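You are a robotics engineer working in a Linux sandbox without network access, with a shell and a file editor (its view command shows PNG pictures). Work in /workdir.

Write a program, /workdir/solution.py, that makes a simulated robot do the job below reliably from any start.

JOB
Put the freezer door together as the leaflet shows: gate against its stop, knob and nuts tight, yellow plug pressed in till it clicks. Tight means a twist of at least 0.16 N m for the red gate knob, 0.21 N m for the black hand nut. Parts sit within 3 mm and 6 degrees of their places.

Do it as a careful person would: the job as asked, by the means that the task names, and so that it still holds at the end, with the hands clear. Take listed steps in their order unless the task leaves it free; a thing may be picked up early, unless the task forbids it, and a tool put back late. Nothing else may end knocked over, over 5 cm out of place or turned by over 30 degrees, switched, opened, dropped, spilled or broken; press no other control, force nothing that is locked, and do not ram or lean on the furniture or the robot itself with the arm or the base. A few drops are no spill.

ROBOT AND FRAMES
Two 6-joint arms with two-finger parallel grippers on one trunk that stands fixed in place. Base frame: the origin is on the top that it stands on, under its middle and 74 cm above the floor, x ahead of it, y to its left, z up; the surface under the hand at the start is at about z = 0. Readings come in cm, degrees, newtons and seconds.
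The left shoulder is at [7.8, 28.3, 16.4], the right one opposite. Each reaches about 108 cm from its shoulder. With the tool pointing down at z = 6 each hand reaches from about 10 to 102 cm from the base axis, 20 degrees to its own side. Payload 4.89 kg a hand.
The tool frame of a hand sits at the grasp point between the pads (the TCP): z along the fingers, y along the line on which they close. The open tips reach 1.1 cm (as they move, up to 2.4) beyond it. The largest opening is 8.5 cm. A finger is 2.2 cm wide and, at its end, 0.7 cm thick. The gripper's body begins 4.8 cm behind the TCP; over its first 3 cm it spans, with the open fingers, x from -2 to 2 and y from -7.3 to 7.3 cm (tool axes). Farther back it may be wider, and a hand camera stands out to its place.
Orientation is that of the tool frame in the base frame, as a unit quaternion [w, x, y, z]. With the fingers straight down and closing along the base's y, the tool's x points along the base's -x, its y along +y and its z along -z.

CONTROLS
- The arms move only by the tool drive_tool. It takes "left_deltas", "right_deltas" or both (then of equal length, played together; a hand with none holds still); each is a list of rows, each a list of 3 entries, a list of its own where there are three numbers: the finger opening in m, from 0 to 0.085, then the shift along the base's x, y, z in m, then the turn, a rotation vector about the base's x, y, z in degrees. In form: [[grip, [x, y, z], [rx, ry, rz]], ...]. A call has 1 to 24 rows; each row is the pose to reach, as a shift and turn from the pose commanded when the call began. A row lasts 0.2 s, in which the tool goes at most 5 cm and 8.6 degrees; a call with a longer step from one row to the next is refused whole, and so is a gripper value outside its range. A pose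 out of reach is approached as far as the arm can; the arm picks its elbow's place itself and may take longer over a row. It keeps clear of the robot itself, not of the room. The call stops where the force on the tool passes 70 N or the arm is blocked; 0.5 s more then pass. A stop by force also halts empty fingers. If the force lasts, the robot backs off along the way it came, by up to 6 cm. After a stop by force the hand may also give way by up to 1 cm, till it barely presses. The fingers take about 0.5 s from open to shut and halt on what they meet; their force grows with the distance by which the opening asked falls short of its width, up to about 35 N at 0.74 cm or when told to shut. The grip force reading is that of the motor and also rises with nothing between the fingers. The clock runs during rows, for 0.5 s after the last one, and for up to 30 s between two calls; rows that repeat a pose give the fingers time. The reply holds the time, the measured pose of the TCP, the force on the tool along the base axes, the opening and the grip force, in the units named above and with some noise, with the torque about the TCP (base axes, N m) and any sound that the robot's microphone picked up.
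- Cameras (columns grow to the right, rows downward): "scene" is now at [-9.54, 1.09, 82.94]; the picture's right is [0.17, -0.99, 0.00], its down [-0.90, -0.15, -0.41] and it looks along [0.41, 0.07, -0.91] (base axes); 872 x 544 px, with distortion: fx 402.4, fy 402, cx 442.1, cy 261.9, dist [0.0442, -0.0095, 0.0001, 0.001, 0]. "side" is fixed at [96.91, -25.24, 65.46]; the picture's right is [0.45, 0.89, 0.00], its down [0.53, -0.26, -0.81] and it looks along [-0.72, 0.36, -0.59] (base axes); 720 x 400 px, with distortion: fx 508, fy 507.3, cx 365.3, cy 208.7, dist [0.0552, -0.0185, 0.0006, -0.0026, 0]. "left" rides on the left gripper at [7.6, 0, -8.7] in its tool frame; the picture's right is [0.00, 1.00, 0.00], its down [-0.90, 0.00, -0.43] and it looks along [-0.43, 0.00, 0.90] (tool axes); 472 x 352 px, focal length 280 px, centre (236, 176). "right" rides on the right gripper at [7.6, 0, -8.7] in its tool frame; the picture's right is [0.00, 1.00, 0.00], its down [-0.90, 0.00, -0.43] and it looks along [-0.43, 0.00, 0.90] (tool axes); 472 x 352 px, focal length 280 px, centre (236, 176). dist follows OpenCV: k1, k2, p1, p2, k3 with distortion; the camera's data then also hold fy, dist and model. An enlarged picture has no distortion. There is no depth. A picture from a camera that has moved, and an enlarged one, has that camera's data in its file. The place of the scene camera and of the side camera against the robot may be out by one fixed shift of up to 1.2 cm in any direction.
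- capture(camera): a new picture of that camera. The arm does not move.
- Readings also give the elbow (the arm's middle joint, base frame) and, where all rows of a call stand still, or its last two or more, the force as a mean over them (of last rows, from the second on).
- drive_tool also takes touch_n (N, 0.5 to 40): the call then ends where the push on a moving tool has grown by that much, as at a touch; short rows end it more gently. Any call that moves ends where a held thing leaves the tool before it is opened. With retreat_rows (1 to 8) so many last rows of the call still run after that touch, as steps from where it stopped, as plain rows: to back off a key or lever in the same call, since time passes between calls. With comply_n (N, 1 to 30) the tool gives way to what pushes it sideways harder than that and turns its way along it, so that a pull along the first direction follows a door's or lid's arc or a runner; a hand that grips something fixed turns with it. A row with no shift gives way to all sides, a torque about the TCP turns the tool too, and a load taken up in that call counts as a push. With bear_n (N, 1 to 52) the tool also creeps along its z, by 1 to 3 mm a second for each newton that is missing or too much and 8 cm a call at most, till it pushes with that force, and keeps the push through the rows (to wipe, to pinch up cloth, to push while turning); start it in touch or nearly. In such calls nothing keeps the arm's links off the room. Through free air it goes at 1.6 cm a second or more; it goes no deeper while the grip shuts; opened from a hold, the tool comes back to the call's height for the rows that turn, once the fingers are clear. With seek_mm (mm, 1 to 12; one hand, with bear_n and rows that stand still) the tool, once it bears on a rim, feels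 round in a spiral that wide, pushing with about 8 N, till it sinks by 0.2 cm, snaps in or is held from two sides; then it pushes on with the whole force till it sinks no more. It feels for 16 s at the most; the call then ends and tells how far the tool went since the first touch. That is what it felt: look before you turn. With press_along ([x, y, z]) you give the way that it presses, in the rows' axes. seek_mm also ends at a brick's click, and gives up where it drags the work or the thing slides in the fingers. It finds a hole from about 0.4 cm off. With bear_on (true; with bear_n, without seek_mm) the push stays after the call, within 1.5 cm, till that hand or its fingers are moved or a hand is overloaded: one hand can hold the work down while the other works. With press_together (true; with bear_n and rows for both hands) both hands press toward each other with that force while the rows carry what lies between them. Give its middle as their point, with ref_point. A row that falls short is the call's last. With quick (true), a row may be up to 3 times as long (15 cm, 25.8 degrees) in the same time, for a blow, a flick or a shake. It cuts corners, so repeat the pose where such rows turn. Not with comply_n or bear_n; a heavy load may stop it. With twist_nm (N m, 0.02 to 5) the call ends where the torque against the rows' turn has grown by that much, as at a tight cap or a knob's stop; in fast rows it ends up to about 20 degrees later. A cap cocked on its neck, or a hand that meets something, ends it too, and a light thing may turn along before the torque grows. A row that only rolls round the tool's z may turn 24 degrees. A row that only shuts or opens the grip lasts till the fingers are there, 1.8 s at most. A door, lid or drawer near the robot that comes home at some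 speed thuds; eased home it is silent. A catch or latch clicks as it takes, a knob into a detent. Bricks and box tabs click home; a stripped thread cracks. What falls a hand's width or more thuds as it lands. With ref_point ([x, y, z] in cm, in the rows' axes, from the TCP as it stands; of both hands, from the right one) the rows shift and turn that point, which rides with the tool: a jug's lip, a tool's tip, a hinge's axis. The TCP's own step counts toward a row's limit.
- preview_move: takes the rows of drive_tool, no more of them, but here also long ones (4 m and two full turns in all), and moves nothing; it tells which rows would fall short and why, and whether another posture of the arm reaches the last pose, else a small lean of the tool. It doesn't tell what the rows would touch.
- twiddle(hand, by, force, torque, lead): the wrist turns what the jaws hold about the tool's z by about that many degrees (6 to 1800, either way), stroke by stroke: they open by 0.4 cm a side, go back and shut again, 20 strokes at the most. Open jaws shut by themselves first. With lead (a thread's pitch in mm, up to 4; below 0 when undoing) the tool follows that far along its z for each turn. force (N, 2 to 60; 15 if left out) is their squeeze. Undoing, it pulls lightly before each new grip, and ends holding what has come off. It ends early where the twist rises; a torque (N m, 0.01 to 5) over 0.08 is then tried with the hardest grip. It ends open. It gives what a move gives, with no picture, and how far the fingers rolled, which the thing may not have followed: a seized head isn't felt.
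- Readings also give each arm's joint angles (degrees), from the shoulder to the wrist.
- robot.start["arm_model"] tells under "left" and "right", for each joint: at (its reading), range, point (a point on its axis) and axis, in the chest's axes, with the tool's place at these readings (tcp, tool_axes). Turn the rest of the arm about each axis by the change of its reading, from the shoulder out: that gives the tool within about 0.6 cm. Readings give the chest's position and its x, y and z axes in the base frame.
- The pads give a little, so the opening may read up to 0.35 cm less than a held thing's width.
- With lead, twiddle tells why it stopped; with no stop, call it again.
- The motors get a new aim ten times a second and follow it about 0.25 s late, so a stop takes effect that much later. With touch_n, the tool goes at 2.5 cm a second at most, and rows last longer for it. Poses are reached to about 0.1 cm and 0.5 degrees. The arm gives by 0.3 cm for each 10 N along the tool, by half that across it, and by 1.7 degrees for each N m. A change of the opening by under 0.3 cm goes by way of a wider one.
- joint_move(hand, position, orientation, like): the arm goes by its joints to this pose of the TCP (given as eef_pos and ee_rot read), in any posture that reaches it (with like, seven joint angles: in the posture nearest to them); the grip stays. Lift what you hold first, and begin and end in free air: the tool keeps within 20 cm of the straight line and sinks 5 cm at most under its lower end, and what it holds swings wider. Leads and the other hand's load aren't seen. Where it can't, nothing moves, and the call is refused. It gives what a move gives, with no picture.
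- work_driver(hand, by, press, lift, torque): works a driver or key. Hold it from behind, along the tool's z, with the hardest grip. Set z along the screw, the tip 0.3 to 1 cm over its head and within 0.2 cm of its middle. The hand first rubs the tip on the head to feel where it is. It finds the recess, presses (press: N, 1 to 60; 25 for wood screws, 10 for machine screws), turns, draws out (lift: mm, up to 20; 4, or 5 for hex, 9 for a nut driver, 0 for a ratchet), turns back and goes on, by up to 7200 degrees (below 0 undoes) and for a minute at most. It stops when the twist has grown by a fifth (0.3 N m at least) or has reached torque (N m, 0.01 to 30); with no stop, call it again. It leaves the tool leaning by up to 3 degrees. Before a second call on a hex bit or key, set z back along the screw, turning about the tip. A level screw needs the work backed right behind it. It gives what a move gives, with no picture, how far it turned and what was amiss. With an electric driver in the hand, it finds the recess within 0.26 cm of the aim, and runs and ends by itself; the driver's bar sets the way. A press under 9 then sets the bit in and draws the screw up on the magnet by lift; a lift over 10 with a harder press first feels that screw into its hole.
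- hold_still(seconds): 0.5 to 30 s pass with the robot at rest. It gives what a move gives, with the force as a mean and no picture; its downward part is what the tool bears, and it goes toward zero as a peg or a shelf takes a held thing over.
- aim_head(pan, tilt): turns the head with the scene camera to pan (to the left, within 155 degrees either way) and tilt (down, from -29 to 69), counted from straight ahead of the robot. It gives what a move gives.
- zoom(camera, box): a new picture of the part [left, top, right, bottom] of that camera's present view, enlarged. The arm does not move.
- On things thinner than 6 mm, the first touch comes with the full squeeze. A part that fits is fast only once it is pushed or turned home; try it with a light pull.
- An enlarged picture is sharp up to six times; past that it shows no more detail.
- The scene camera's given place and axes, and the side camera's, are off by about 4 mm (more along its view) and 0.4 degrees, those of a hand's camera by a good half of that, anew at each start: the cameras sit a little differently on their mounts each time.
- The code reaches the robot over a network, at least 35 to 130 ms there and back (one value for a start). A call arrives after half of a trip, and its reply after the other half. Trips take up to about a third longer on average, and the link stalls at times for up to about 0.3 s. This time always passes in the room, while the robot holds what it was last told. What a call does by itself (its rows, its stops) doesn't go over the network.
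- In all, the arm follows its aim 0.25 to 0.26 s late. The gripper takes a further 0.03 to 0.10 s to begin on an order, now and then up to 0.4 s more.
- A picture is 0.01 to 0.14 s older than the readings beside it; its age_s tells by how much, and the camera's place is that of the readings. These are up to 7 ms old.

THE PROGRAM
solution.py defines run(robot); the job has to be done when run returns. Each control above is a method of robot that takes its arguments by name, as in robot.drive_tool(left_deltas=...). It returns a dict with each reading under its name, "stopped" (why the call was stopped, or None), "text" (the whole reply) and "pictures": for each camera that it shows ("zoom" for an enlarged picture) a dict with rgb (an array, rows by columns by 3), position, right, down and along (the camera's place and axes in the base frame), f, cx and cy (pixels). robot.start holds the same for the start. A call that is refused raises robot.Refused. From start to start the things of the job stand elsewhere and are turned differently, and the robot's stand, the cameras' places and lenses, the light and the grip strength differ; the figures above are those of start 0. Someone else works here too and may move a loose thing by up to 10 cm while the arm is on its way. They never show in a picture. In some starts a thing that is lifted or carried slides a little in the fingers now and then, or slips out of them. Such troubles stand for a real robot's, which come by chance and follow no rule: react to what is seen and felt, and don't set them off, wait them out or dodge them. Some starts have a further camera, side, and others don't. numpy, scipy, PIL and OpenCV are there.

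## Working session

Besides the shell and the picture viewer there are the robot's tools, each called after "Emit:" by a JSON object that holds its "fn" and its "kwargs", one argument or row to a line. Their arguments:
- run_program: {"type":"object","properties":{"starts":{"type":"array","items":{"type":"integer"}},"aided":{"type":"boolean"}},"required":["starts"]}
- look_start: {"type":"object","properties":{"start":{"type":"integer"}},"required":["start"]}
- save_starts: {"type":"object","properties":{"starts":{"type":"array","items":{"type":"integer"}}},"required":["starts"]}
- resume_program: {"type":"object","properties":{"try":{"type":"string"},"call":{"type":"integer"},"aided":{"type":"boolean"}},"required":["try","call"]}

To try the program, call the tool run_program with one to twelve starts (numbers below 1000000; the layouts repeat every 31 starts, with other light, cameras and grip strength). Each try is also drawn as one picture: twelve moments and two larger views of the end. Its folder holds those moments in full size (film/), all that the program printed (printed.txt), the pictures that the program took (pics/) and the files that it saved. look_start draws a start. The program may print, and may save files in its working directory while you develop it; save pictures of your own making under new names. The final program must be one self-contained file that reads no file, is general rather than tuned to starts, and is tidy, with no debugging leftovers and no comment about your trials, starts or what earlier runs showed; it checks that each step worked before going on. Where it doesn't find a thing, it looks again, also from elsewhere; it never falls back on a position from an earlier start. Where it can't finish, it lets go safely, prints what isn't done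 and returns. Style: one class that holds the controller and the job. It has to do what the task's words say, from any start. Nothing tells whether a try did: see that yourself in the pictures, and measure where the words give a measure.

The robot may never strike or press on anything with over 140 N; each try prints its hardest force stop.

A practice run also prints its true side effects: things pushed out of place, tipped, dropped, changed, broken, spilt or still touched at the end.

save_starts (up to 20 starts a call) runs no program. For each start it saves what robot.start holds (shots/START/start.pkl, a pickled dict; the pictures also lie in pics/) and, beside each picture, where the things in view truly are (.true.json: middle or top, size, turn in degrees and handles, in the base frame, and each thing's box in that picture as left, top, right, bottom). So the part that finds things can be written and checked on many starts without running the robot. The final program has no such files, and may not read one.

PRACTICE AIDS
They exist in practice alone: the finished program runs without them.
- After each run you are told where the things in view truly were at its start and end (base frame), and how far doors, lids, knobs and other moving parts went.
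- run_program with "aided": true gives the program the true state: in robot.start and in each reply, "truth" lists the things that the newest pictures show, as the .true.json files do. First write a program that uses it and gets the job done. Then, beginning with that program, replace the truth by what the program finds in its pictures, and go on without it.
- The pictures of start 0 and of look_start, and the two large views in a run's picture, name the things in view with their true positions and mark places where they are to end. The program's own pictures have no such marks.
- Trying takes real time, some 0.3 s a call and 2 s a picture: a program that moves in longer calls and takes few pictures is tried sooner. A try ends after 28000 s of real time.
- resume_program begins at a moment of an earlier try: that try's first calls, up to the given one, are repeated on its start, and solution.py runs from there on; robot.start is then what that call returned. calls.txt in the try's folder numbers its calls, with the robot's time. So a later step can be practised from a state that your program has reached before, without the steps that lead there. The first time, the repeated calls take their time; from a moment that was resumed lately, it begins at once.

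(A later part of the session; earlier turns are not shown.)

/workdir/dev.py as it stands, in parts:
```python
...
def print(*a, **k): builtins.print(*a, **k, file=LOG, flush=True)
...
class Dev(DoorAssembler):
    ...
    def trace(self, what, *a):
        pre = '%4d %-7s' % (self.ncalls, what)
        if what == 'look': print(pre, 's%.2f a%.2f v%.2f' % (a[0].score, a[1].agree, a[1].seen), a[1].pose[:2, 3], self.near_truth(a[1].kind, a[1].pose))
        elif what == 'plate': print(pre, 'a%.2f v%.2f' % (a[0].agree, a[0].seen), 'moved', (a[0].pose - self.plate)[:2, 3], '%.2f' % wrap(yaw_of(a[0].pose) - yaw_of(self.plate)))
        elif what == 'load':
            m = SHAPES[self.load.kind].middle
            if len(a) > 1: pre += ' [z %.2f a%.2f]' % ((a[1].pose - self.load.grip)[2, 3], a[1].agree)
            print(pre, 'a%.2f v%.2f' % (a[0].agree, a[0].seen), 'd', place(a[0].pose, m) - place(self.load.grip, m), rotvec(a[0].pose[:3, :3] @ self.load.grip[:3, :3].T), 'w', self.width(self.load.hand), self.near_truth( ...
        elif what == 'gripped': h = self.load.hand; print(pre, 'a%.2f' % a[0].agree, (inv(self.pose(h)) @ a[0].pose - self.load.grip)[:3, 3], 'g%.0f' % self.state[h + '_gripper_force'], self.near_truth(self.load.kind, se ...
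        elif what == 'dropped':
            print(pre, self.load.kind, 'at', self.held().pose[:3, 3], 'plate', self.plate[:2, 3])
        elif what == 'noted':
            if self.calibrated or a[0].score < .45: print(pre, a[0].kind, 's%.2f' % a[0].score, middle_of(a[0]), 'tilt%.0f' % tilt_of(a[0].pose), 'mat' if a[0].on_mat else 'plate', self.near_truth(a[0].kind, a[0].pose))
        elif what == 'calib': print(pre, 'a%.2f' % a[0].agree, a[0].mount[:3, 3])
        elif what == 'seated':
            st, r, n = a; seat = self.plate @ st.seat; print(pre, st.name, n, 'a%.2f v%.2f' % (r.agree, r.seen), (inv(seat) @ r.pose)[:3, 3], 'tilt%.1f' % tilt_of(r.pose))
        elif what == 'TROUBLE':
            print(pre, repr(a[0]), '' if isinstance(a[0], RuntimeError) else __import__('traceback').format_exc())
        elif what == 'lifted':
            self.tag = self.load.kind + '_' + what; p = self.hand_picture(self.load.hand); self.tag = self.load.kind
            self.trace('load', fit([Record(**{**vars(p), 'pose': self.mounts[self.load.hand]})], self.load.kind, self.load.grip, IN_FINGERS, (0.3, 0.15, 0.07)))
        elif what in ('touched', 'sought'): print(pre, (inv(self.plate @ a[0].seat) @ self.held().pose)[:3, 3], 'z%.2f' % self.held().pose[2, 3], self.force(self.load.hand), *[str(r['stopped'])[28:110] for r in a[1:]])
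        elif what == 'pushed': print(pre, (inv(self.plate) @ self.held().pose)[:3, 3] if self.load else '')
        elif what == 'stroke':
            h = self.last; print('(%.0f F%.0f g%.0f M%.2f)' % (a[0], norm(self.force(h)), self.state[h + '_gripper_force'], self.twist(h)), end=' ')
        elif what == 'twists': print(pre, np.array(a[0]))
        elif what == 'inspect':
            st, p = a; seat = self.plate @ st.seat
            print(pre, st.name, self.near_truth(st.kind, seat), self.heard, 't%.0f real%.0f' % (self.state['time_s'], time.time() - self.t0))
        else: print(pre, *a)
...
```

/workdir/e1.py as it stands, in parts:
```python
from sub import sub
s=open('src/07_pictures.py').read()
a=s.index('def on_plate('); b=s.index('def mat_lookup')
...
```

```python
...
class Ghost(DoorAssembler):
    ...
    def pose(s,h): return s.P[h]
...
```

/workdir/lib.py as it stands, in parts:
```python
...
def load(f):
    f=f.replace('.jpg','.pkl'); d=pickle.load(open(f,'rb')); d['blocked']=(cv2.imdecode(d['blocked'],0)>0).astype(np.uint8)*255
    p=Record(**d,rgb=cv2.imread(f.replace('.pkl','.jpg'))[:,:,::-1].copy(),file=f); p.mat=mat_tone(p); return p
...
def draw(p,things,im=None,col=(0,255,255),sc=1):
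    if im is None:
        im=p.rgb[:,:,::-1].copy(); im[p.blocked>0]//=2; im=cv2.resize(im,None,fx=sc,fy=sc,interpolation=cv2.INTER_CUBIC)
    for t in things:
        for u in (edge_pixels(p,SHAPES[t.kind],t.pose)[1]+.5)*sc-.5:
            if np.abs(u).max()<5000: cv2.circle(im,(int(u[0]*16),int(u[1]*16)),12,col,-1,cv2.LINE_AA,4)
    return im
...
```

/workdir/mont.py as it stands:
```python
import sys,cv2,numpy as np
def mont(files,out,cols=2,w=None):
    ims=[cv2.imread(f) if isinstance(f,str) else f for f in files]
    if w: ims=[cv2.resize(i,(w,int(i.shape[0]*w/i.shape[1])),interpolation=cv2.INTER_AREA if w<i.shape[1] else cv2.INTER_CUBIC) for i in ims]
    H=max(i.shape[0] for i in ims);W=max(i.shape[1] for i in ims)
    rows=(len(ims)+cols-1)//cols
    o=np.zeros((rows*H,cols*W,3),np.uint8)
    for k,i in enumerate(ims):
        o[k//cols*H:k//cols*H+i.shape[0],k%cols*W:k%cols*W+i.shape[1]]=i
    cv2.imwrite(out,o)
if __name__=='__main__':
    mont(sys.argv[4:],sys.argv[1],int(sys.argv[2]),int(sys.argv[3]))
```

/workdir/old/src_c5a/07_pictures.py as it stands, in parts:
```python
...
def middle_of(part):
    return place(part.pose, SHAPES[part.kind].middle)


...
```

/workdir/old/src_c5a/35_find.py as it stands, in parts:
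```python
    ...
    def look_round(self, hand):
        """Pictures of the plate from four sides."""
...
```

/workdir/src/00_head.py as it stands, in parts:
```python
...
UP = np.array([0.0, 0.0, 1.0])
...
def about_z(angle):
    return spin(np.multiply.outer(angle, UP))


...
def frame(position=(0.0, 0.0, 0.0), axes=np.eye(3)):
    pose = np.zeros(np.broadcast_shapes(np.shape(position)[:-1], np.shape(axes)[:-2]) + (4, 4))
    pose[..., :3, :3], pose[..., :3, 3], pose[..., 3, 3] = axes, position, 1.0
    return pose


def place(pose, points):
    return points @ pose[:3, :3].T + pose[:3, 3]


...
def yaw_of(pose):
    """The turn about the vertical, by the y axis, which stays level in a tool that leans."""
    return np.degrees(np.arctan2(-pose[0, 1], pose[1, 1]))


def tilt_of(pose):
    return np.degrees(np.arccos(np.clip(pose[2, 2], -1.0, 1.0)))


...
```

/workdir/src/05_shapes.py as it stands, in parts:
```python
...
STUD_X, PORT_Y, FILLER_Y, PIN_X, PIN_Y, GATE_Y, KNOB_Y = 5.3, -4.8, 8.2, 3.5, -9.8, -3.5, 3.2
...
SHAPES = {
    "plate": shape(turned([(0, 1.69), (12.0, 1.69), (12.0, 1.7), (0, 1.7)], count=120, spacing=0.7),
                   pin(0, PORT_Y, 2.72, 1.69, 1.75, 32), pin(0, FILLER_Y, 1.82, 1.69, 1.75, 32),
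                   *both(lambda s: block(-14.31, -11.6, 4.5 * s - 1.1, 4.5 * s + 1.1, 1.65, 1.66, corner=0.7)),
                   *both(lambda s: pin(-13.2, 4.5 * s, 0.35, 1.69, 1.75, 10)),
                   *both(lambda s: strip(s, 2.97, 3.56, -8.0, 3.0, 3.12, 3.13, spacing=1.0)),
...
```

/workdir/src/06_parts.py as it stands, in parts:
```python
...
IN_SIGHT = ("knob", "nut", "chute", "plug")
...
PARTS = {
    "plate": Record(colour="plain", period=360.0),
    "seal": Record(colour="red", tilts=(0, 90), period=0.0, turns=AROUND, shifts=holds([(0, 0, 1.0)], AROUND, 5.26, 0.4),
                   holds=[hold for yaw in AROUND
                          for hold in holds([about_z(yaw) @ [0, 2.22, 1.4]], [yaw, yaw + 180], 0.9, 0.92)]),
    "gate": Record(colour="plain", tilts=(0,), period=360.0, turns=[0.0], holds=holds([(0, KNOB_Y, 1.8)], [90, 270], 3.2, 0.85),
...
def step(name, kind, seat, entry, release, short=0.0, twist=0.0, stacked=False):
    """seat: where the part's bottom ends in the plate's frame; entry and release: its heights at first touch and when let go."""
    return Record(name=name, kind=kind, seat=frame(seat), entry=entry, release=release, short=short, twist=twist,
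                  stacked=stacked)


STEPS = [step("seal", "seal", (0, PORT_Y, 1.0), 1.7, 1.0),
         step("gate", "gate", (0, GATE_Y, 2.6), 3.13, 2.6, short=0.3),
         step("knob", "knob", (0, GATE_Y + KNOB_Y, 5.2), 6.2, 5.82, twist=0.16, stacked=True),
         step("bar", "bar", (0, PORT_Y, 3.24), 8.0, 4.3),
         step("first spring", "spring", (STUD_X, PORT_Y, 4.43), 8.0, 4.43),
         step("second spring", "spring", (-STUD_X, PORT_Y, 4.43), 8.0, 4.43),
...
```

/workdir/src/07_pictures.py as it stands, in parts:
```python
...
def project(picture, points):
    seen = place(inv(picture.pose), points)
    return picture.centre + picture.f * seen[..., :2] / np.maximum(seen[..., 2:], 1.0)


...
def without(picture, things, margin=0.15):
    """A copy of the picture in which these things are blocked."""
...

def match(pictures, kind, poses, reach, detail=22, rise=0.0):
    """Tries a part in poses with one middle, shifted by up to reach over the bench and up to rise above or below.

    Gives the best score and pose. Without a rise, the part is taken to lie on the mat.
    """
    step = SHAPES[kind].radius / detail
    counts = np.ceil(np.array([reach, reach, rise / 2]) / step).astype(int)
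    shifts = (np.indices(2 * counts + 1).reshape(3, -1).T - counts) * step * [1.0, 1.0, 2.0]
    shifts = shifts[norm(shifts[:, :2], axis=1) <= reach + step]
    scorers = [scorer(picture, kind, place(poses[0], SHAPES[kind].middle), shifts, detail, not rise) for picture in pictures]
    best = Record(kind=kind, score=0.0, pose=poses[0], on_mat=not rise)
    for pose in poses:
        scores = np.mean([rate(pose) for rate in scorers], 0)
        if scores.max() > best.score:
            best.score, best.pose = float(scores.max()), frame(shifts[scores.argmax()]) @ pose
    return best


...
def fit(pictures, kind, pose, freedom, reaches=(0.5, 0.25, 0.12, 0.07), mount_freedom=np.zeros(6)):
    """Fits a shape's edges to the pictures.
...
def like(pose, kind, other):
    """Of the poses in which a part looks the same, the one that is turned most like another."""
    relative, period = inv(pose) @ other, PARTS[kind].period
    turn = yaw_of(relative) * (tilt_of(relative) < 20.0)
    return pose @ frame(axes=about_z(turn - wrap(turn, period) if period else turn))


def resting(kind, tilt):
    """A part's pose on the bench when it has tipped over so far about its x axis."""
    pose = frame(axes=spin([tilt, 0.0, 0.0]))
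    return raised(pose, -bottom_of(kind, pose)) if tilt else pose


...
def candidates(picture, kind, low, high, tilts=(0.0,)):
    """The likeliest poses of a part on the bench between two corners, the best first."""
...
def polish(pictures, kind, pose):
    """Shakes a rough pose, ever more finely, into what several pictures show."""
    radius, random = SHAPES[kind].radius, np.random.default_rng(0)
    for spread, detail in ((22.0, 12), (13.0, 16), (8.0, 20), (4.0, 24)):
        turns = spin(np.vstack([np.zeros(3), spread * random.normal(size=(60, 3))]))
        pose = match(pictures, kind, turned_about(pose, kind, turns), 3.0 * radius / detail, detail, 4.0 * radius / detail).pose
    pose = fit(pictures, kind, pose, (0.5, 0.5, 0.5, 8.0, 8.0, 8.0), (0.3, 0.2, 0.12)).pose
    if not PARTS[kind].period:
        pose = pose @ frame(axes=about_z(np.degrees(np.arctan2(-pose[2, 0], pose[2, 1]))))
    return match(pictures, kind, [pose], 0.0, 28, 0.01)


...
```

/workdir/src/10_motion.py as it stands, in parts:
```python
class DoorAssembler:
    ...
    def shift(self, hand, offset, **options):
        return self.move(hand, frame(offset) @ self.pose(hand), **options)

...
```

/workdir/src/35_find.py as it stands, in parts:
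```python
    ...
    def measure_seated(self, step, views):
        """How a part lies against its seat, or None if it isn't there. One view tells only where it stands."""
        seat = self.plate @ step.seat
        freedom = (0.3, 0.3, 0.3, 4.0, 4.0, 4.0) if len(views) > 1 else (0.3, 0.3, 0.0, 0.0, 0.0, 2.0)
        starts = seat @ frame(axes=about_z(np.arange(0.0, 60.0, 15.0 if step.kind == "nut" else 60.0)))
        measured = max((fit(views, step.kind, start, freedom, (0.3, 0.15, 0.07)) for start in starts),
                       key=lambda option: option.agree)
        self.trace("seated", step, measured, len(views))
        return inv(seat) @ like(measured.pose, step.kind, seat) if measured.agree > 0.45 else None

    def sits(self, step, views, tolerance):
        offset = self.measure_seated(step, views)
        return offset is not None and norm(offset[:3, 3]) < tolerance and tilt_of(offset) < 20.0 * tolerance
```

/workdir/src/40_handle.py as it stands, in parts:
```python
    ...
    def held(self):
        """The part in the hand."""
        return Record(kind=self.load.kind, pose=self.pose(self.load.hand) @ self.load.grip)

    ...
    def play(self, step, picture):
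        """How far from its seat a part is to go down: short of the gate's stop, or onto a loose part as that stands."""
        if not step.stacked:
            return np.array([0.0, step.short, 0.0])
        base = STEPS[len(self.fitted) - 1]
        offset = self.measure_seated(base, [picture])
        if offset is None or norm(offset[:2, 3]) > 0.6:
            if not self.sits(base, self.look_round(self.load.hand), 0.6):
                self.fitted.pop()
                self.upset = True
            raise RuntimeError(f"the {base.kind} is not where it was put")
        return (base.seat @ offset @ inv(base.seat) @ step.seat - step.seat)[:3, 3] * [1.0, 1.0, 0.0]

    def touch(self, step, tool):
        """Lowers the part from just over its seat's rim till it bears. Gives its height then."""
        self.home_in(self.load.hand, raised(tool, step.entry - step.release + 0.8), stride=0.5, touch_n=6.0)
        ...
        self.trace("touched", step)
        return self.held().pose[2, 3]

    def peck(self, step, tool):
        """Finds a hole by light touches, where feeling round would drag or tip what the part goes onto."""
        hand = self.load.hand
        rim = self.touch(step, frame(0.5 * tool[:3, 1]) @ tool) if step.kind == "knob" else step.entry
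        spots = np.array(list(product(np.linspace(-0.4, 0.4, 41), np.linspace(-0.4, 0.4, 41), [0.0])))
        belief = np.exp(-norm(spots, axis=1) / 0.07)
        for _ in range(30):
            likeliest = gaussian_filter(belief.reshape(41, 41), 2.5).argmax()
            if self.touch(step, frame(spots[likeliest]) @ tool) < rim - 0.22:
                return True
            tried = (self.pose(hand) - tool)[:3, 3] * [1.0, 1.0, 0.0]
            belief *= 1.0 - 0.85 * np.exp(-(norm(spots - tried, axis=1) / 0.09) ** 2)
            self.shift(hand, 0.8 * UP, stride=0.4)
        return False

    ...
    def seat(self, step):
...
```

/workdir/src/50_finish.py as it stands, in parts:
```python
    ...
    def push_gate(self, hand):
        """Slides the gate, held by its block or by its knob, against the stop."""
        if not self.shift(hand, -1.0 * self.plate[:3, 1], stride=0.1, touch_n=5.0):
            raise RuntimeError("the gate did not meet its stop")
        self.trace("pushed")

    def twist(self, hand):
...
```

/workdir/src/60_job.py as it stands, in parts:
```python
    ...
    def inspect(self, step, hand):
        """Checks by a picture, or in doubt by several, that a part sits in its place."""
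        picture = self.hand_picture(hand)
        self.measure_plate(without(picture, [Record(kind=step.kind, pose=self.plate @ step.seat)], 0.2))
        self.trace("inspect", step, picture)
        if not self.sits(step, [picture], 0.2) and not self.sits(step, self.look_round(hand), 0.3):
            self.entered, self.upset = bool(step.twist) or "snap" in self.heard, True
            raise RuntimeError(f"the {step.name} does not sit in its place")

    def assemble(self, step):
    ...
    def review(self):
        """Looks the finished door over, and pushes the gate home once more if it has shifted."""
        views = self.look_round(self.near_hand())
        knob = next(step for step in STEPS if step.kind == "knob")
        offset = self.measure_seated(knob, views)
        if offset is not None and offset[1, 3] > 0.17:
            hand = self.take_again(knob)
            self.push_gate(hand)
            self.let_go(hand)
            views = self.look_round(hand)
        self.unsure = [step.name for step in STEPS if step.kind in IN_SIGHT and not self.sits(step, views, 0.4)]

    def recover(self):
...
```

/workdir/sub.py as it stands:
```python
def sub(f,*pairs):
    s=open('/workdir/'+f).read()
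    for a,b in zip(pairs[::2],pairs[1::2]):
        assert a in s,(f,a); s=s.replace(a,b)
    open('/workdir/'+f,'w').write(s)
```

```bash
cd /workdir; cat runs/030_start10/printed.txt; cut -c1-200 runs/030_start10/log.txt | grep -v "^ *[0-9]* \(plate\|look\|load\|gripped\)"
```

```text
  25 calib   a0.86 [-0.07  0.04  0.07]
  39 calib   a0.87 [ 0.08  0.09 -0.29]
survey ends [-62.  70.] shift [-0.33 -0.07] [] [] []
  42 PICK seal left lean0 w0.9 tilt0 
  61 touched [-0.04  0.03  0.54] z1.54 [ 0.7 -0.1 -0.9]
  62 sought  [-0.02 -0.16 -0.05] z0.95 [-1.1 -0.5  0.7] : it sank and bears again, or is held from two sides; the commanded pose is now th
  68 inspect seal err[-0.03  0.13 -0.02] yaw0 tilt0  t107 real165
  68 seated  seal 1 a0.91 v1.00 [-0.06 -0.1   0.  ] tilt0.0
  72 PICK gate left lean0 w3.2 tilt0 
  89 touched [-0.1   0.41  0.46] z3.06 [ 0.6  0.1 -0.7]
  90 sought  [0.02 0.39 0.06] z2.66 [ 0.6 -1.1  0.5] : it sank and bears again, or is held from two sides; the commanded pose is now th
  93 pushed  [ 0.03 -3.17  2.68]
  97 inspect gate err[ 0.37  0.01 -0.  ] yaw1 tilt0  t149 real226
  97 seated  gate 1 a0.81 v1.00 [-0.01  0.04  0.  ] tilt0.0
 102 PICK knob right lean0 w2.9 tilt0 
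 114 seated  gate 1 a0.55 v0.88 [ 0.04 -0.01  0.  ] tilt0.0
 119 touched [0.35 0.44 0.98] z6.18 [-0.1  0.5  0.2]
 122 touched [ 0.26 -0.18  0.99] z6.19 [ 1.  -0.5 -0.8]
 125 touched [0.04 0.1  0.98] z6.18 [-1.  -0.6  0.5]
 130 touched [ 0.05 -0.04  0.98] z6.18 [0.  0.5 0. ]
 133 touched [-0.04 -0.17  0.97] z6.17 [ 0.2 -0.9  0.4]
 138 touched [0.13 0.09 0.98] z6.18 [ 0.8 -0.5  1.2]
 141 touched [-0.11 -0.03  0.96] z6.16 [-0.1  0.   0.5]
 144 touched [ 0.16 -0.06  0.96] z6.16 [-0.4 -0.3  0. ]
 147 touched [0.03 0.14 0.95] z6.15 [-0.2  0.1  0.6]
 150 touched [ 0.07 -0.06  0.98] z6.18 [0.2 0.1 0.6]
 153 touched [-0.11 -0.05  0.99] z6.19 [-0.4 -0.3  0.9]
 156 touched [-0.02  0.01  0.96] z6.16 [-0.8 -0.6  0.4]
 159 touched [ 0.12 -0.21  0.99] z6.19 [-0.2  0.  -0.4]
 163 touched [0.1  0.19 0.9 ] z6.10 [ 0.4 -0.4  0.6]
 166 touched [ 0.2  -0.02  0.97] z6.17 [-0.7 -0.2 -0.6]
 170 touched [-0.1   0.04  0.98] z6.18 [0.1 0.6 0.2]
 175 touched [ 0.02 -0.25  0.98] z6.18 [ 0.5 -1.2  0.6]
 179 touched [ 0.09 -0.03  0.99] z6.19 [0.5 0.  0.1]
 184 touched [-0.09  0.23  0.98] z6.18 [ 0.4  1.1 -0.2]
 187 touched [ 0.03 -0.18  0.95] z6.15 [-0.4  0.   1.2]
 190 touched [0.28 0.12 0.95] z6.15 [0.1 0.4 0.3]
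 195 touched [-0.2   0.11  0.99] z6.19 [-0.5  0.3  0.2]
 198 touched [-0.08 -0.11  0.97] z6.17 [0.1 0.4 0.7]
 201 touched [0.2  0.04 0.97] z6.17 [-0.1  0.   0.5]
 205 touched [-0.2  -0.14  0.97] z6.17 [0.6 0.3 0.5]
 209 touched [-0.01  0.22  0.98] z6.18 [ 0.1  0.2 -0.1]
 212 touched [ 0.33 -0.03  0.97] z6.17 [ 0.5 -0.9  0.9]
 215 touched [ 0.04 -0.01  0.96] z6.16 [-0.3 -0.2 -0.3]
 219 touched [ 0.02 -0.18  0.95] z6.15 [ 0.2 -0.5  0.4]
 222 touched [-0.11 -0.11  0.98] z6.18 [ 0.  -0.6 -0.3]
 225 touched [-0.05 -0.04  0.97] z6.17 [-0.2  0.6  0. ]
 226 TROUBLE RuntimeError('the knob does not go in') 
 232 seated  gate 1 a0.64 v0.88 [0.05 0.11 0.  ] tilt0.0
 237 touched [0.13 0.64 0.99] z6.19 [-0.1  0.   0.5]
 239 touched [0.04 0.04 0.98] z6.18 [ 0.2 -0.5 -0.2]
 242 touched [0.14 0.22 0.92] z6.12 [-0.2  0.4  1. ]
 247 touched [0.06 0.2  0.6 ] z5.80 [ 0.5  0.  -0.5]
 249 pushed  [-0.01 -0.27  5.81]
(300 F1 g16 M0.00) (600 F2 g15 M0.04) (900 F2 g15 M0.01) (1200 F1 g15 M0.00) (1500 F3 g15 M0.05) (1801 F1 g15 M0.04) (2100 F4 g15 M0.03) (2149 F2 g15 M-0.20)  284 twists  [0.   0.21 0.24 0.26 0.24 0.2
 285 pushed  
 289 inspect knob err[ 0.11 -0.04 -0.05] yaw0 tilt0  t481 real706
 289 seated  knob 1 a0.61 v1.00 [0.02 0.06 0.  ] tilt0.0
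 294 PICK bar left lean0 w2.2 tilt0 
 309 touched [-0.08  0.05  4.72] z7.96 [ 0.6 -0.1 -2.7]
 310 sought  [-0.08  0.04  0.01] z3.25 [-0.8 -0.2 -2.9] : it sank and bears again, or is held from two sides; the commanded pose is now th
 316 inspect bar err[0.08 0.08 0.04] yaw0 tilt0  t520 real762
 316 seated  bar 1 a0.87 v1.00 [-0.12  0.03  0.  ] tilt0.0
 319 PICK spring right lean0 w1.4 tilt0 
 338 touched [ 0.05 -0.04  0.09] z4.52 [-0.7  0.   0.5]
 343 inspect first spring err[-0.08 -0.02  0.  ] yaw0 tilt0  t557 real821
 343 seated  first spring 1 a0.65 v1.00 [ 0.11 -0.06  0.  ] tilt0.0
 346 PICK spring right lean0 w1.4 tilt0 
 364 touched [ 0.03 -0.07 -0.  ] z4.43 [ 0.3 -0.5  0. ]
 369 inspect second spring err[-0.11 -0.05  0.  ] yaw0 tilt0  t589 real868
 369 seated  second spring 1 a0.75 v1.00 [ 0.11 -0.03  0.  ] tilt0.0
 372 PICK nut right lean0 w3.1 tilt0 
 390 touched [ 0.03 -0.1   0.74] z7.14 [-0.5 -0.7  0.2]
(300 F4 g13 M0.02) (600 F4 g15 M0.03) (900 F6 g15 M0.03) (1200 F1 g15 M0.03) (1500 F3 g15 M0.08) (1800 F4 g15 M0.01) (2100 F5 g14 M0.01) (2172 F1 g15 M-0.02)  442 twists  [0.   0.1  0.12 0.11 0.15 0.1
 446 inspect first nut err[-0.01 -0.   -0.01] yaw8 tilt0  t739 real1165
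 446 seated  first nut 1 a0.90 v1.00 [0.01 0.01 0.  ] tilt0.0
 449 PICK nut right lean0 w3.1 tilt0 
 466 touched [-0.06  0.12  1.6 ] z8.00 [ 0.1 -0.2  0. ]
 467 sought  [-0.03 -0.01  0.77] z7.17 [ 0.2  0.  -0.4] ): it sank and bears again, or is held from two sides; the commanded pose is now t
(300 F1 g14 M-0.01) (600 F1 g15 M-0.04) (900 F2 g15 M0.02) (1200 F1 g15 M0.02) (1500 F1 g15 M-0.04) (1800 F5 g15 M0.04) (2100 F4 g15 M0.03) (2164 F2 g16 M-0.09)  512 twists  [0.   0.07 0.04 0.12 0.15 
 516 inspect second nut err[-0.03  0.04 -0.01] yaw29 tilt0  t872 real1441
 516 seated  second nut 1 a0.94 v1.00 [ 0.05 -0.    0.  ] tilt0.0
 519 PICK chute right lean0 w0.3 tilt0 
 535 touched [-0.08 -0.13  1.33] z3.03 [-0.6  1.  -0.2]
 536 sought  [-0.05 -0.08  0.  ] z1.70 [-0.1 -0.4  0. ] ): it sank and bears again, or is held from two sides; the commanded pose is now t
 542 inspect chute err[-0.01  0.   -0.04] yaw0 tilt0  t907 real1497
 542 seated  chute 1 a0.79 v0.99 [-0.04 -0.03  0.  ] tilt0.0
 545 PICK neck right lean0 w4.3 tilt0 
 560 touched [-0.01 -0.05  0.47] z1.52 [ 0.6  1.1 -1.5]
 561 sought  [ 0.04  0.04 -0.04] z1.01 [3.7 6.9 4.4] 
 567 inspect neck err[-0.02  0.02 -0.04] yaw0 tilt0  t955 real1611
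 567 seated  neck 1 a0.81 v1.00 [-0.08  0.03  0.  ] tilt0.0
 570 PICK plug right lean0 w1.8 tilt0 
 582 seated  neck 1 a0.80 v0.71 [-0.05  0.03 -0.  ] tilt0.0
 587 touched [0.06 0.02 0.12] z5.33 [-0.6  0.1  0.6]
   589 drive r {'bear_n': 15.0} t984 [29.18, 6.99, 8.85] yaw53.1 F [-2.7, -4.7, 15.3] M [0.04, 0.09, 0.07] w 1.74 38.9 heard: snap
 593 inspect plug err[ 0.02 -0.01 -0.07] yaw0 tilt0 : snap t988 real1663
 593 seated  plug 1 a0.76 v1.00 [0.03 0.05 0.  ] tilt0.0
 607 seated  knob 4 a0.64 v1.00 [-0.01  0.04 -0.05] tilt1.4
 607 seated  knob 4 a0.64 v1.00 [-0.01  0.04 -0.05] tilt1.4
 607 seated  first nut 4 a0.89 v1.00 [-0.01 -0.    0.07] tilt1.5
 607 seated  second nut 4 a0.90 v0.99 [ 0.06 -0.    0.09] tilt4.2
 607 seated  chute 4 a0.80 v0.93 [-0.04 -0.09  0.03] tilt0.5
 607 seated  plug 4 a0.89 v0.97 [-0.    0.04  0.08] tilt1.0
The door is assembled.
```

```bash
cd /workdir; sed -n 3,45p runs/030_start10/log.txt | cut -c1-220; ls runs/030_start10/*gate*.jpg runs/030_start10/*knob*.jpg
```

```text
survey ends [-62.  70.] shift [-0.33 -0.07] [] [] []
  42 look    s0.81 a0.91 v1.00 [13.08 11.22] err[-0.02 -0.08 -0.02] yaw0 tilt0
  42 PICK seal left lean0 w0.9 tilt0 
  50 gripped a0.65 [-0.24 -0.02 -0.  ] g39 err[-0.08  0.2  -0.01] yaw0 tilt1
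  56 load    [z 0.02 a0.64] a0.87 v0.54 d [-0.04 -0.01 -0.04] [ 0.01 -2.39  0.  ] w 0.82 err[-0.02  0.04 -0.04] yaw0 tilt1
  56 plate   a0.91 v0.56 moved [-0.01  0.  ] -0.13
  61 touched [-0.04  0.03  0.54] z1.54 [ 0.7 -0.1 -0.9]
  62 sought  [-0.02 -0.16 -0.05] z0.95 [-1.1 -0.5  0.7] : it sank and bears again, or is held from two sides; the commanded pose is now th
  68 plate   a0.88 v0.54 moved [ 0.02 -0.  ] 0.07
  68 inspect seal err[-0.03  0.13 -0.02] yaw0 tilt0  t107 real165
  68 seated  seal 1 a0.91 v1.00 [-0.06 -0.1   0.  ] tilt0.0
  72 look    s0.79 a0.87 v1.00 [39.42 31.91] err[-0.08  0.01  0.  ] yaw-0 tilt0
  72 PICK gate left lean0 w3.2 tilt0 
  79 gripped a0.92 [-0.01 -0.04 -0.  ] g39 err[-0.06  0.01 -0.  ] yaw1 tilt0
  83 load    [z 0.05 a0.98] a0.98 v0.69 d [0.   0.   0.06] [ 0.08 -0.37 -0.01] w 3.19 err[ 0.01  0.01 -0.02] yaw0 tilt0
  83 plate   a0.78 v0.43 moved [-0.01  0.02] -0.13
  89 touched [-0.1   0.41  0.46] z3.06 [ 0.6  0.1 -0.7]
  90 sought  [0.02 0.39 0.06] z2.66 [ 0.6 -1.1  0.5] : it sank and bears again, or is held from two sides; the commanded pose is now th
  93 pushed  [ 0.03 -3.17  2.68]
  97 plate   a0.83 v0.70 moved [0.   0.01] 0.10
  97 inspect gate err[ 0.37  0.01 -0.  ] yaw1 tilt0  t149 real226
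  97 seated  gate 1 a0.81 v1.00 [-0.01  0.04  0.  ] tilt0.0
 102 look    s0.86 a0.95 v1.00 [28.76 28.7 ] err[ 0.06 -0.   -0.05] yaw0 tilt0
 102 PICK knob right lean0 w2.9 tilt0 
 110 gripped a0.76 [-0.02  0.02  0.  ] g39 err[ 0.07  0.08 -0.05] yaw0 tilt0
 114 load    [z 0.08 a0.76] a0.76 v0.57 d [ 0.01 -0.    0.06] [ 0.   -0.82  0.  ] w 2.9 err[ 0.04  0.04 -0.06] yaw0 tilt0
 114 plate   a0.83 v0.49 moved [-0.03 -0.02] 0.05
 114 seated  gate 1 a0.55 v0.88 [ 0.04 -0.01  0.  ] tilt0.0
 119 touched [0.35 0.44 0.98] z6.18 [-0.1  0.5  0.2]
 122 touched [ 0.26 -0.18  0.99] z6.19 [ 1.  -0.5 -0.8]
 125 touched [0.04 0.1  0.98] z6.18 [-1.  -0.6  0.5]
 130 touched [ 0.05 -0.04  0.98] z6.18 [0.  0.5 0. ]
 133 touched [-0.04 -0.17  0.97] z6.17 [ 0.2 -0.9  0.4]
 138 touched [0.13 0.09 0.98] z6.18 [ 0.8 -0.5  1.2]
 141 touched [-0.11 -0.03  0.96] z6.16 [-0.1  0.   0.5]
 144 touched [ 0.16 -0.06  0.96] z6.16 [-0.4 -0.3  0. ]
 147 touched [0.03 0.14 0.95] z6.15 [-0.2  0.1  0.6]
 150 touched [ 0.07 -0.06  0.98] z6.18 [0.2 0.1 0.6]
 153 touched [-0.11 -0.05  0.99] z6.19 [-0.4 -0.3  0.9]
 156 touched [-0.02  0.01  0.96] z6.16 [-0.8 -0.6  0.4]
 159 touched [ 0.12 -0.21  0.99] z6.19 [-0.2  0.  -0.4]
 163 touched [0.1  0.19 0.9 ] z6.10 [ 0.4 -0.4  0.6]
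 166 touched [ 0.2  -0.02  0.97] z6.17 [-0.7 -0.2 -0.6]
runs/030_start10/p014_left_gate.jpg
runs/030_start10/p015_left_gate.jpg
runs/030_start10/p016_left_gate.jpg
runs/030_start10/p017_left_gate.jpg
runs/030_start10/p018_right_knob.jpg
runs/030_start10/p019_right_knob.jpg
runs/030_start10/p020_right_knob.jpg
runs/030_start10/p021_right_knob.jpg
runs/030_start10/p022_right_knob.jpg
```

```bash
cd /workdir; cat > /tmp/t.py <<'EOF'
from lib import *
import mont
ims=[]
for f in ('p017_left_gate','p020_right_knob'):
    p=load(f'runs/030_start10/{f}.pkl'); seat=p.plate@STEPS[1].seat
    for y in (0,.15,.3,.45):
        r=fit([p],'gate',seat@frame((0,y,0)),(0.3,0.3,0,0,0,2),(.3,.15,.07)); print(f,y,(inv(seat)@r.pose)[:3,3],'%.2f'%r.agree, '%.2f'%match([p],'gate',[seat@frame((0,y,0))],0.,60,0.01).score)
    print([ (place(inv(p.plate),np.array(t['centre'])),t['yaw']) for t in p.truth if 'gate' in t['name'] and 'white' in t['name']],yaw_of(p.plate))
    im=draw(p,[Record(kind='gate',pose=seat)],sc=3); c=(project(p,place(seat,SHAPES['gate'].middle))*3).astype(int); ims.append(im[max(c[1]-280,0):c[1]+280,max(c[0]-300,0):c[0]+300])
mont.mont(ims,'/tmp/m.png',2)
EOF
./py /tmp/t.py
```

```text
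p017_left_gate 0 [0.01 0.03 0.  ] 0.81 0.61
p017_left_gate 0.15 [0.01 0.34 0.  ] 0.86 0.61
p017_left_gate 0.3 [0.01 0.34 0.  ] 0.86 0.74
p017_left_gate 0.45 [0.01 0.34 0.  ] 0.86 0.69
[(array([-0.04, -3.14,  4.4 ]), 82.0)] 83.1060865282958
p020_right_knob 0 [-0.02  0.02  0.  ] 0.57 0.48
p020_right_knob 0.15 [-0.02  0.39  0.  ] 0.78 0.48
p020_right_knob 0.3 [-0.02  0.39  0.  ] 0.78 0.69
p020_right_knob 0.45 [-0.02  0.39  0.  ] 0.78 0.72
[(array([-0.06, -3.14,  4.4 ]), 82.0)] 83.20233733090838
```

View /tmp/m.png

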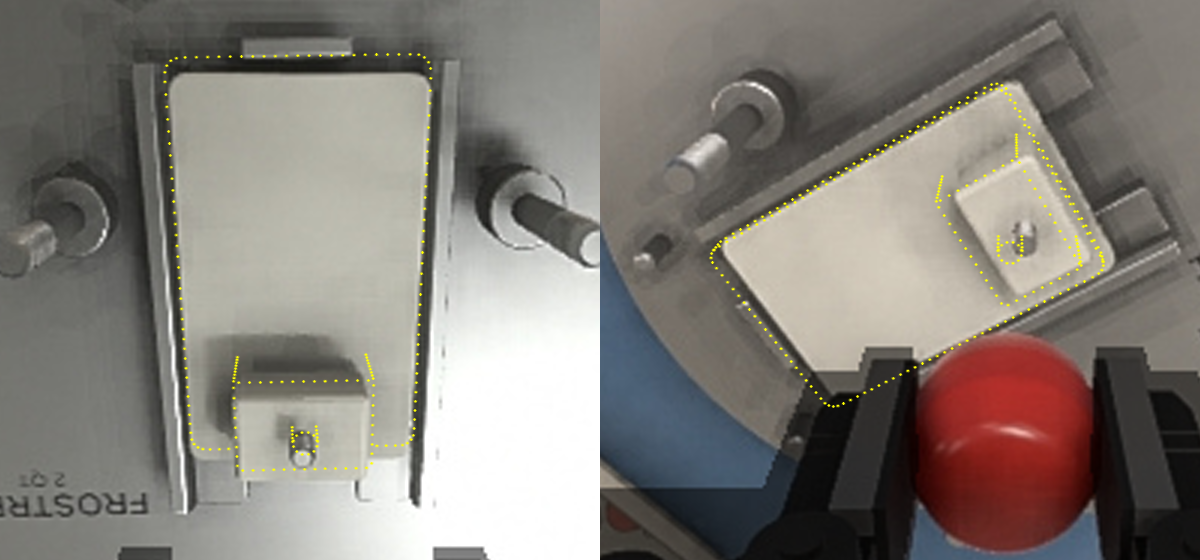

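```bash
cd /workdir; cat > /tmp/e5.py <<'EOF'
from sub import sub
sub('src/07_pictures.py','detail=22, rise=0.0):','detail=22, rise=None):',
'np.array([reach, reach, rise / 2])','np.array([reach, reach, (rise or 0.0) / 2])',
'shifts, detail, not rise) for picture in pictures]','shifts, detail, rise is None)\n               for picture in pictures]',
'on_mat=not rise)','on_mat=rise is None)','[pose], 0.0, 28, 0.01)','[pose], 0.0, 28, 0.0)')
s=open('/workdir/src/35_find.py').read()
a=s.index('        seat = self.plate @ step.seat\n'); b=s.index('        self.trace("seated"')
s=s[:a]+'''        seat, loose = self.plate @ step.seat, float(len(views) > 1)
        turns = seat @ frame(axes=about_z(np.arange(0.0, 60.0, 12.0 if step.kind == "nut" else 60.0)))
        rough = match(views, step.kind, turns, 0.7, int(max(SHAPES[step.kind].radius / 0.09, 16)), 0.5 * loose)
        freedom = (0.3, 0.3, 0.3 * loose, 4.0 * loose, 4.0 * loose, 3.0)
        measured = fit(views, step.kind, rough.pose, freedom, (0.15, 0.1, 0.07))
        measured.score = rough.score
'''+s[b:]
open('/workdir/src/35_find.py','w').write(s)
sub('dev.py',"print(pre, st.name, n, 'a%.2f v%.2f' % (r.agree, r.seen),","print(pre, st.name, n, 's%.2f a%.2f v%.2f' % (r.score, r.agree, r.seen),")
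EOF
./py /tmp/e5.py
cat > t_seat.py <<'EOF'
from lib import *
E={}
class J(DoorAssembler):
    def __init__(s): pass
    def trace(s,w,*a): s.m=a[1]
for d in sys.argv[1:]:
    for f in sorted(glob.glob(f'{d}/p*.pkl')):
        if 'scene' in f: continue
        D=pickle.load(open(f,'rb')); n=len(D['fitted'])
        if D['plate'] is None or n>=len(STEPS): continue
        tool=D['tools'][D['cam']]; st=STEPS[n]
        if norm((tool-D['plate']@st.seat)[:2,3])>4 or D['tag']!=st.kind: continue
        p=load(f); j=J(); j.plate=p.plate
        if D['load'] is not None:
            if not st.stacked: continue
            st=STEPS[n-1]; p=without(p,[Record(kind=D['load'].kind,pose=tool@D['load'].grip)],.3); tag='base '+st.kind
        else: tag=st.kind
        t0=time.time(); j.measure_seated(st,[p]); m=j.m
        t=min([t for t in p.truth if t['name'].endswith(st.kind)],key=lambda t:norm(t['centre']-middle_of(m)))
        off=place(inv(p.plate@st.seat),np.array(t['centre']))-SHAPES[st.kind].middle; e=(middle_of(m)-t['centre'])[:2]
        if norm(off)>.6: print(f[5:],'absent',off,'s%.2f a%.2f'%(m.score,m.agree),(inv(p.plate@st.seat)@m.pose)[:3,3]); continue
        E.setdefault(tag,[]).append([norm(e),m.score,m.agree,time.time()-t0])
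        if norm(e)>.14: print(f[5:],tag,e,off,'s%.2f a%.2f'%(m.score,m.agree))
for k,v in E.items(): v=np.array(v); print(k,len(v),'err mean %.2f max %.2f'%(v[:,0].mean(),v[:,0].max()),'min score/agree',v[:,1:3].min(0),'t%.1f'%v[:,3].mean())
EOF
./py t_seat.py runs/025_* runs/026_* runs/030_*
```

```text
025_start0/p034_left_spring.pkl spring [-0.07  0.22] [ 0.05  0.   -0.01] s0.43 a0.65
025_start0/p039_left_spring.pkl spring [-0.16  0.02] [-0.02  0.08 -0.01] s0.40 a0.75Traceback (most recent call last):
  File "/workdir/t_seat.py", line 11, in <module>
    tool=D['tools'][D['cam']]; st=STEPS[n]
         ~~~~~~~~~~^^^^^^^^^^
KeyError: 'first'
```

```bash
cd /workdir; sed -i "s/if 'scene' in f: continue/if 'scene' in f or 'first' in f: continue/" t_seat.py; ./py t_seat.py runs/025_* runs/026_* runs/030_*
```

```text
025_start0/p034_left_spring.pkl spring [-0.07  0.22] [ 0.05  0.   -0.01] s0.43 a0.65
025_start0/p039_left_spring.pkl spring [-0.16  0.02] [-0.02  0.08 -0.01] s0.40 a0.75
026_start1/p035_right_spring.pkl spring [-0.24 -0.05] [-0.06 -0.07 -0.01] s0.41 a0.53
026_start12/p024_left_knob.pkl absent [-1.45  0.41  6.4 ] s0.23 a0.24 [-0.67  0.18  0.  ]
026_start12/p025_left_knob.pkl absent [-0.65 -0.7   8.1 ] s0.32 a0.28 [-0.58  0.38  0.  ]
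026_start3/p047_right_spring.pkl spring [-0.21 -0.12] [ 0.06  0.1  -0.  ] s0.48 a0.76
026_start9/p043_right_spring.pkl spring [-0.1   0.14] [ 0.03  0.   -0.01] s0.48 a0.62
030_start10/p030_right_spring.pkl spring [ 0.07 -0.13] [ 0.03 -0.12 -0.  ] s0.47 a0.52
seal 11 err mean 0.06 max 0.09 min score/agree [0.77 0.8 ] t0.0
gate 11 err mean 0.05 max 0.07 min score/agree [0.67 0.76] t0.0
base gate 11 err mean 0.06 max 0.14 min score/agree [0.57 0.69] t0.0
knob 7 err mean 0.06 max 0.13 min score/agree [0.75 0.43] t0.0
bar 7 err mean 0.05 max 0.10 min score/agree [0.56 0.79] t0.0
spring 14 err mean 0.12 max 0.25 min score/agree [0.4  0.52] t0.0
nut 12 err mean 0.05 max 0.13 min score/agree [0.67 0.75] t0.0
chute 5 err mean 0.04 max 0.05 min score/agree [0.53 0.77] t0.0
neck 5 err mean 0.06 max 0.12 min score/agree [0.69 0.68] t0.0
base neck 5 err mean 0.05 max 0.08 min score/agree [0.48 0.66] t0.0
plug 5 err mean 0.04 max 0.05 min score/agree [0.74 0.78] t0.0
```

```bash
cd /workdir; cat > t_absent.py <<'EOF'
from lib import *
E={}
class J(DoorAssembler):
    def __init__(s): pass
    def trace(s,w,*a): s.m=a[1]
for d in sys.argv[1:]:
    for f in sorted(glob.glob(f'{d}/p*.pkl')):
        if 'scene' in f or 'first' in f: continue
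        D=pickle.load(open(f,'rb')); n=len(D['fitted'])
        if D['plate'] is None or n>=len(STEPS) or D['load'] is None: continue
        tool=D['tools'][D['cam']]; st=STEPS[n]
        if norm((tool-D['plate']@st.seat)[:2,3])>4 or D['tag']!=st.kind or tool[2,3]<14: continue
        p=load(f); j=J(); j.plate=p.plate
        j.measure_seated(st,[p]); m=j.m
        E.setdefault(st.kind,[]).append([m.score,m.agree,norm((m.pose-p.plate@st.seat)[:3,3]),m.seen])
for k,v in E.items(): v=np.array(v); print(k,len(v),'score',np.sort(v[:,0])[-5:],'agree',v[np.argsort(v[:,0]),1][-5:],'off',v[np.argsort(v[:,0]),2][-5:],'seen',v[:,3].min().round(2))
EOF
./py t_absent.py runs/025_* runs/026_* runs/030_* runs/027_*
```

```text
seal 47 score [0.28 0.28 0.28 0.29 0.29] agree [0.64 0.57 0.57 0.59 0.55] off [0.05 0.33 0.11 0.34 0.32] seen 1.0
gate 12 score [0.3  0.31 0.33 0.36 0.38] agree [0.38 0.39 0.35 0.37 0.22] off [0.69 0.72 0.64 0.84 0.72] seen 0.89
knob 13 score [0.04 0.05 0.05 0.05 0.06] agree [0.43 0.37 0.4  0.39 0.25] off [0.63 0.71 0.7  0.75 0.7 ] seen 1.0
bar 7 score [0.22 0.24 0.29 0.31 0.35] agree [0.29 0.34 0.46 0.43 0.45] off [0.67 0.78 0.52 0.8  0.74] seen 0.92
spring 14 score [0.37 0.37 0.38 0.38 0.39] agree [0.5  0.54 0.5  0.52 0.44] off [0.48 0.41 0.54 0.3  0.41] seen 1.0
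nut 13 score [0.32 0.32 0.37 0.37 0.39] agree [0.45 0.36 0.5  0.65 0.49] off [0.82 0.78 0.8  0.77 0.77] seen 1.0
chute 5 score [0.29 0.3  0.3  0.32 0.37] agree [0.44 0.39 0.41 0.45 0.48] off [0.52 0.83 0.69 0.86 0.53] seen 0.89
neck 5 score [0.22 0.22 0.23 0.23 0.23] agree [0.28 0.27 0.23 0.25 0.2 ] off [0.27 0.24 0.4  0.18 0.44] seen 1.0
plug 5 score [0.25 0.25 0.26 0.27 0.28] agree [0.45 0.47 0.4  0.49 0.3 ] off [0.44 0.51 0.55 0.48 0.61] seen 0.94
```

```bash
cd /workdir; cat > /tmp/e6.py <<'EOF'
from sub import sub
sub('src/35_find.py','        measured.score = rough.score\n','        measured.score = rough.score\n',
'''        return inv(seat) @ like(measured.pose, step.kind, seat) if measured.agree > 0.45 else None

    def sits(self, step, views, tolerance):
        offset = self.measure_seated(step, views)
        return offset is not None and norm(offset[:3, 3]) < tolerance and tilt_of(offset) < 20.0 * tolerance
''','''        found = rough.score > 0.36 and measured.agree > 0.35
        return inv(seat) @ like(measured.pose, step.kind, seat) if found else None
''')
sub('src/07_pictures.py','''def resting(kind, tilt):''','''def within(offset, tolerance):
    return offset is not None and norm(offset[:3, 3]) < tolerance and tilt_of(offset) < 7.0


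def resting(kind, tilt):''')
sub('src/40_handle.py','if not self.sits(base, self.look_round(self.load.hand), 0.6):','if not within(self.measure_seated(base, self.look_round(self.load.hand)), 0.6):',
'if offset is None or norm(offset[:2, 3]) > 0.6:','if not within(offset, 0.6):',
'''        rim = self.touch(step, frame(0.5 * tool[:3, 1]) @ tool) if step.kind == "knob" else step.entry
''','''        rim = step.entry
        if step.kind == "knob":
            rim = self.touch(step, frame(0.5 * tool[:3, 1]) @ tool)
            self.shift(hand, 0.8 * UP, stride=0.4)
''','/ 0.07)\n        for _ in range(30)','/ 0.09)\n        for _ in range(20)')
sub('src/60_job.py','''        if not self.sits(step, [picture], 0.2) and not self.sits(step, self.look_round(hand), 0.3):
            self.entered, self.upset = bool(step.twist) or "snap" in self.heard, True
            raise RuntimeError(f"the {step.name} does not sit in its place")
''','''        slides = step.kind in ("gate", "knob")
        tolerance = 0.2 if slides and not self.upset else 0.35
        if within(self.measure_seated(step, [picture]), 0.75 * tolerance):
            return
        offset = self.measure_seated(step, self.look_round(hand))
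        if not within(offset, tolerance):
            self.entered = bool(step.twist) or "snap" in self.heard or (slides and within(offset, 0.8))
            self.upset = True
            raise RuntimeError(f"the {step.name} does not sit in its place")
''','''        self.unsure = [step.name for step in STEPS if step.kind in IN_SIGHT and not self.sits(step, views, 0.4)]''',
'''        self.unsure = [step.name for step in STEPS
                       if step.kind in IN_SIGHT and not within(self.measure_seated(step, views), 0.35)]''')
sub('src/50_finish.py','''        if not self.shift(hand, -1.0 * self.plate[:3, 1], stride=0.1, touch_n=5.0):
            raise RuntimeError("the gate did not meet its stop")
        self.trace("pushed")
''','''        for force in (5.0, 8.0):
            if not self.shift(hand, -1.0 * self.plate[:3, 1], stride=0.1, touch_n=force):
                raise RuntimeError("the gate did not meet its stop")
            self.trace("pushed", hand)
            if (inv(self.plate) @ self.pose(hand))[1, 3] < GATE_Y + KNOB_Y + 0.15:
                return
''')
sub('dev.py',"""print(pre, (inv(self.plate) @ self.held().pose)[:3, 3] if self.load else '')""","""print(pre, (inv(self.plate) @ self.pose(a[0]))[:3, 3])""")
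EOF
./py /tmp/e6.py; ./mk.sh; ./py lint.py
cat > t_tilt.py <<'EOF'
from lib import *
E={}
for d in sys.argv[1:]:
    for f in sorted(glob.glob(f'{d}/p*.pkl')):
        if 'scene' in f or 'first' in f: continue
        D=pickle.load(open(f,'rb')); k=D['tag']
        if D['load'] is not None or k not in PARTS or len(PARTS[k].tilts if k!='plate' else [])<2 or D['f']<330: continue
        p=load(f); T=[t for t in p.truth if t['name'].endswith(k) and t['centre'][2]<2.6]
        if not T: continue
        t=min(T,key=lambda t:norm(project(p,np.array(t['centre']))-[236,176])); c=np.array(t['centre'])
        if norm(project(p,c)-[236,176])>150: continue
        s=[max([g.score for g in candidates(p,k,c[:2]-3,c[:2]+3,(tl,))]+[0]) for tl in PARTS[k].tilts]
        E.setdefault(k,[]).append(s)
        if np.argmax(s)!=0 or t['tilt']>5: print(f[5:],t['tilt'],np.array(s),flush=True)
for k,v in E.items(): v=np.array(v); print(k,len(v),PARTS[k].tilts,'mean',v.mean(0),'least margin',(v[:,0]-v[:,1:].max(1)).min().round(2))
EOF
(./py t_tilt.py runs/025_* runs/026_* runs/030_* > g2.txt 2>&1 &)
cat > rep.sh <<'EOF'
#!/bin/bash
# ./rep.sh NNN : short report of a batch
cd /workdir; for d in runs/$1_*; do echo "== $d"; grep -E "TROUBLE|BALK|dropped|doubt|noted|Stopped|Not |assembled|Error|survey|DROP" $d/log.txt | cut -c1-${2:-190}; echo "   touches $(grep -c touched $d/log.txt) seeks $(grep -c sought $d/log.txt) multi $(grep -cE 'seated.* [34] s' $d/log.txt) $(grep inspect $d/log.txt | tail -1 | grep -o 't[0-9]* real.*')"; done
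EOF
chmod +x rep.sh
```

```text
{'call', 'hand_picture', 'trace', 'pick', '__init__', 'balk', 'survey', 'assemble', 'scene_picture'}
DoorAssembler clash set() undefined set()
Dev clash set() undefined set()
{'leaflet', 'loose', 'plate', 'load'}
unknown set() unused {'run'}
```

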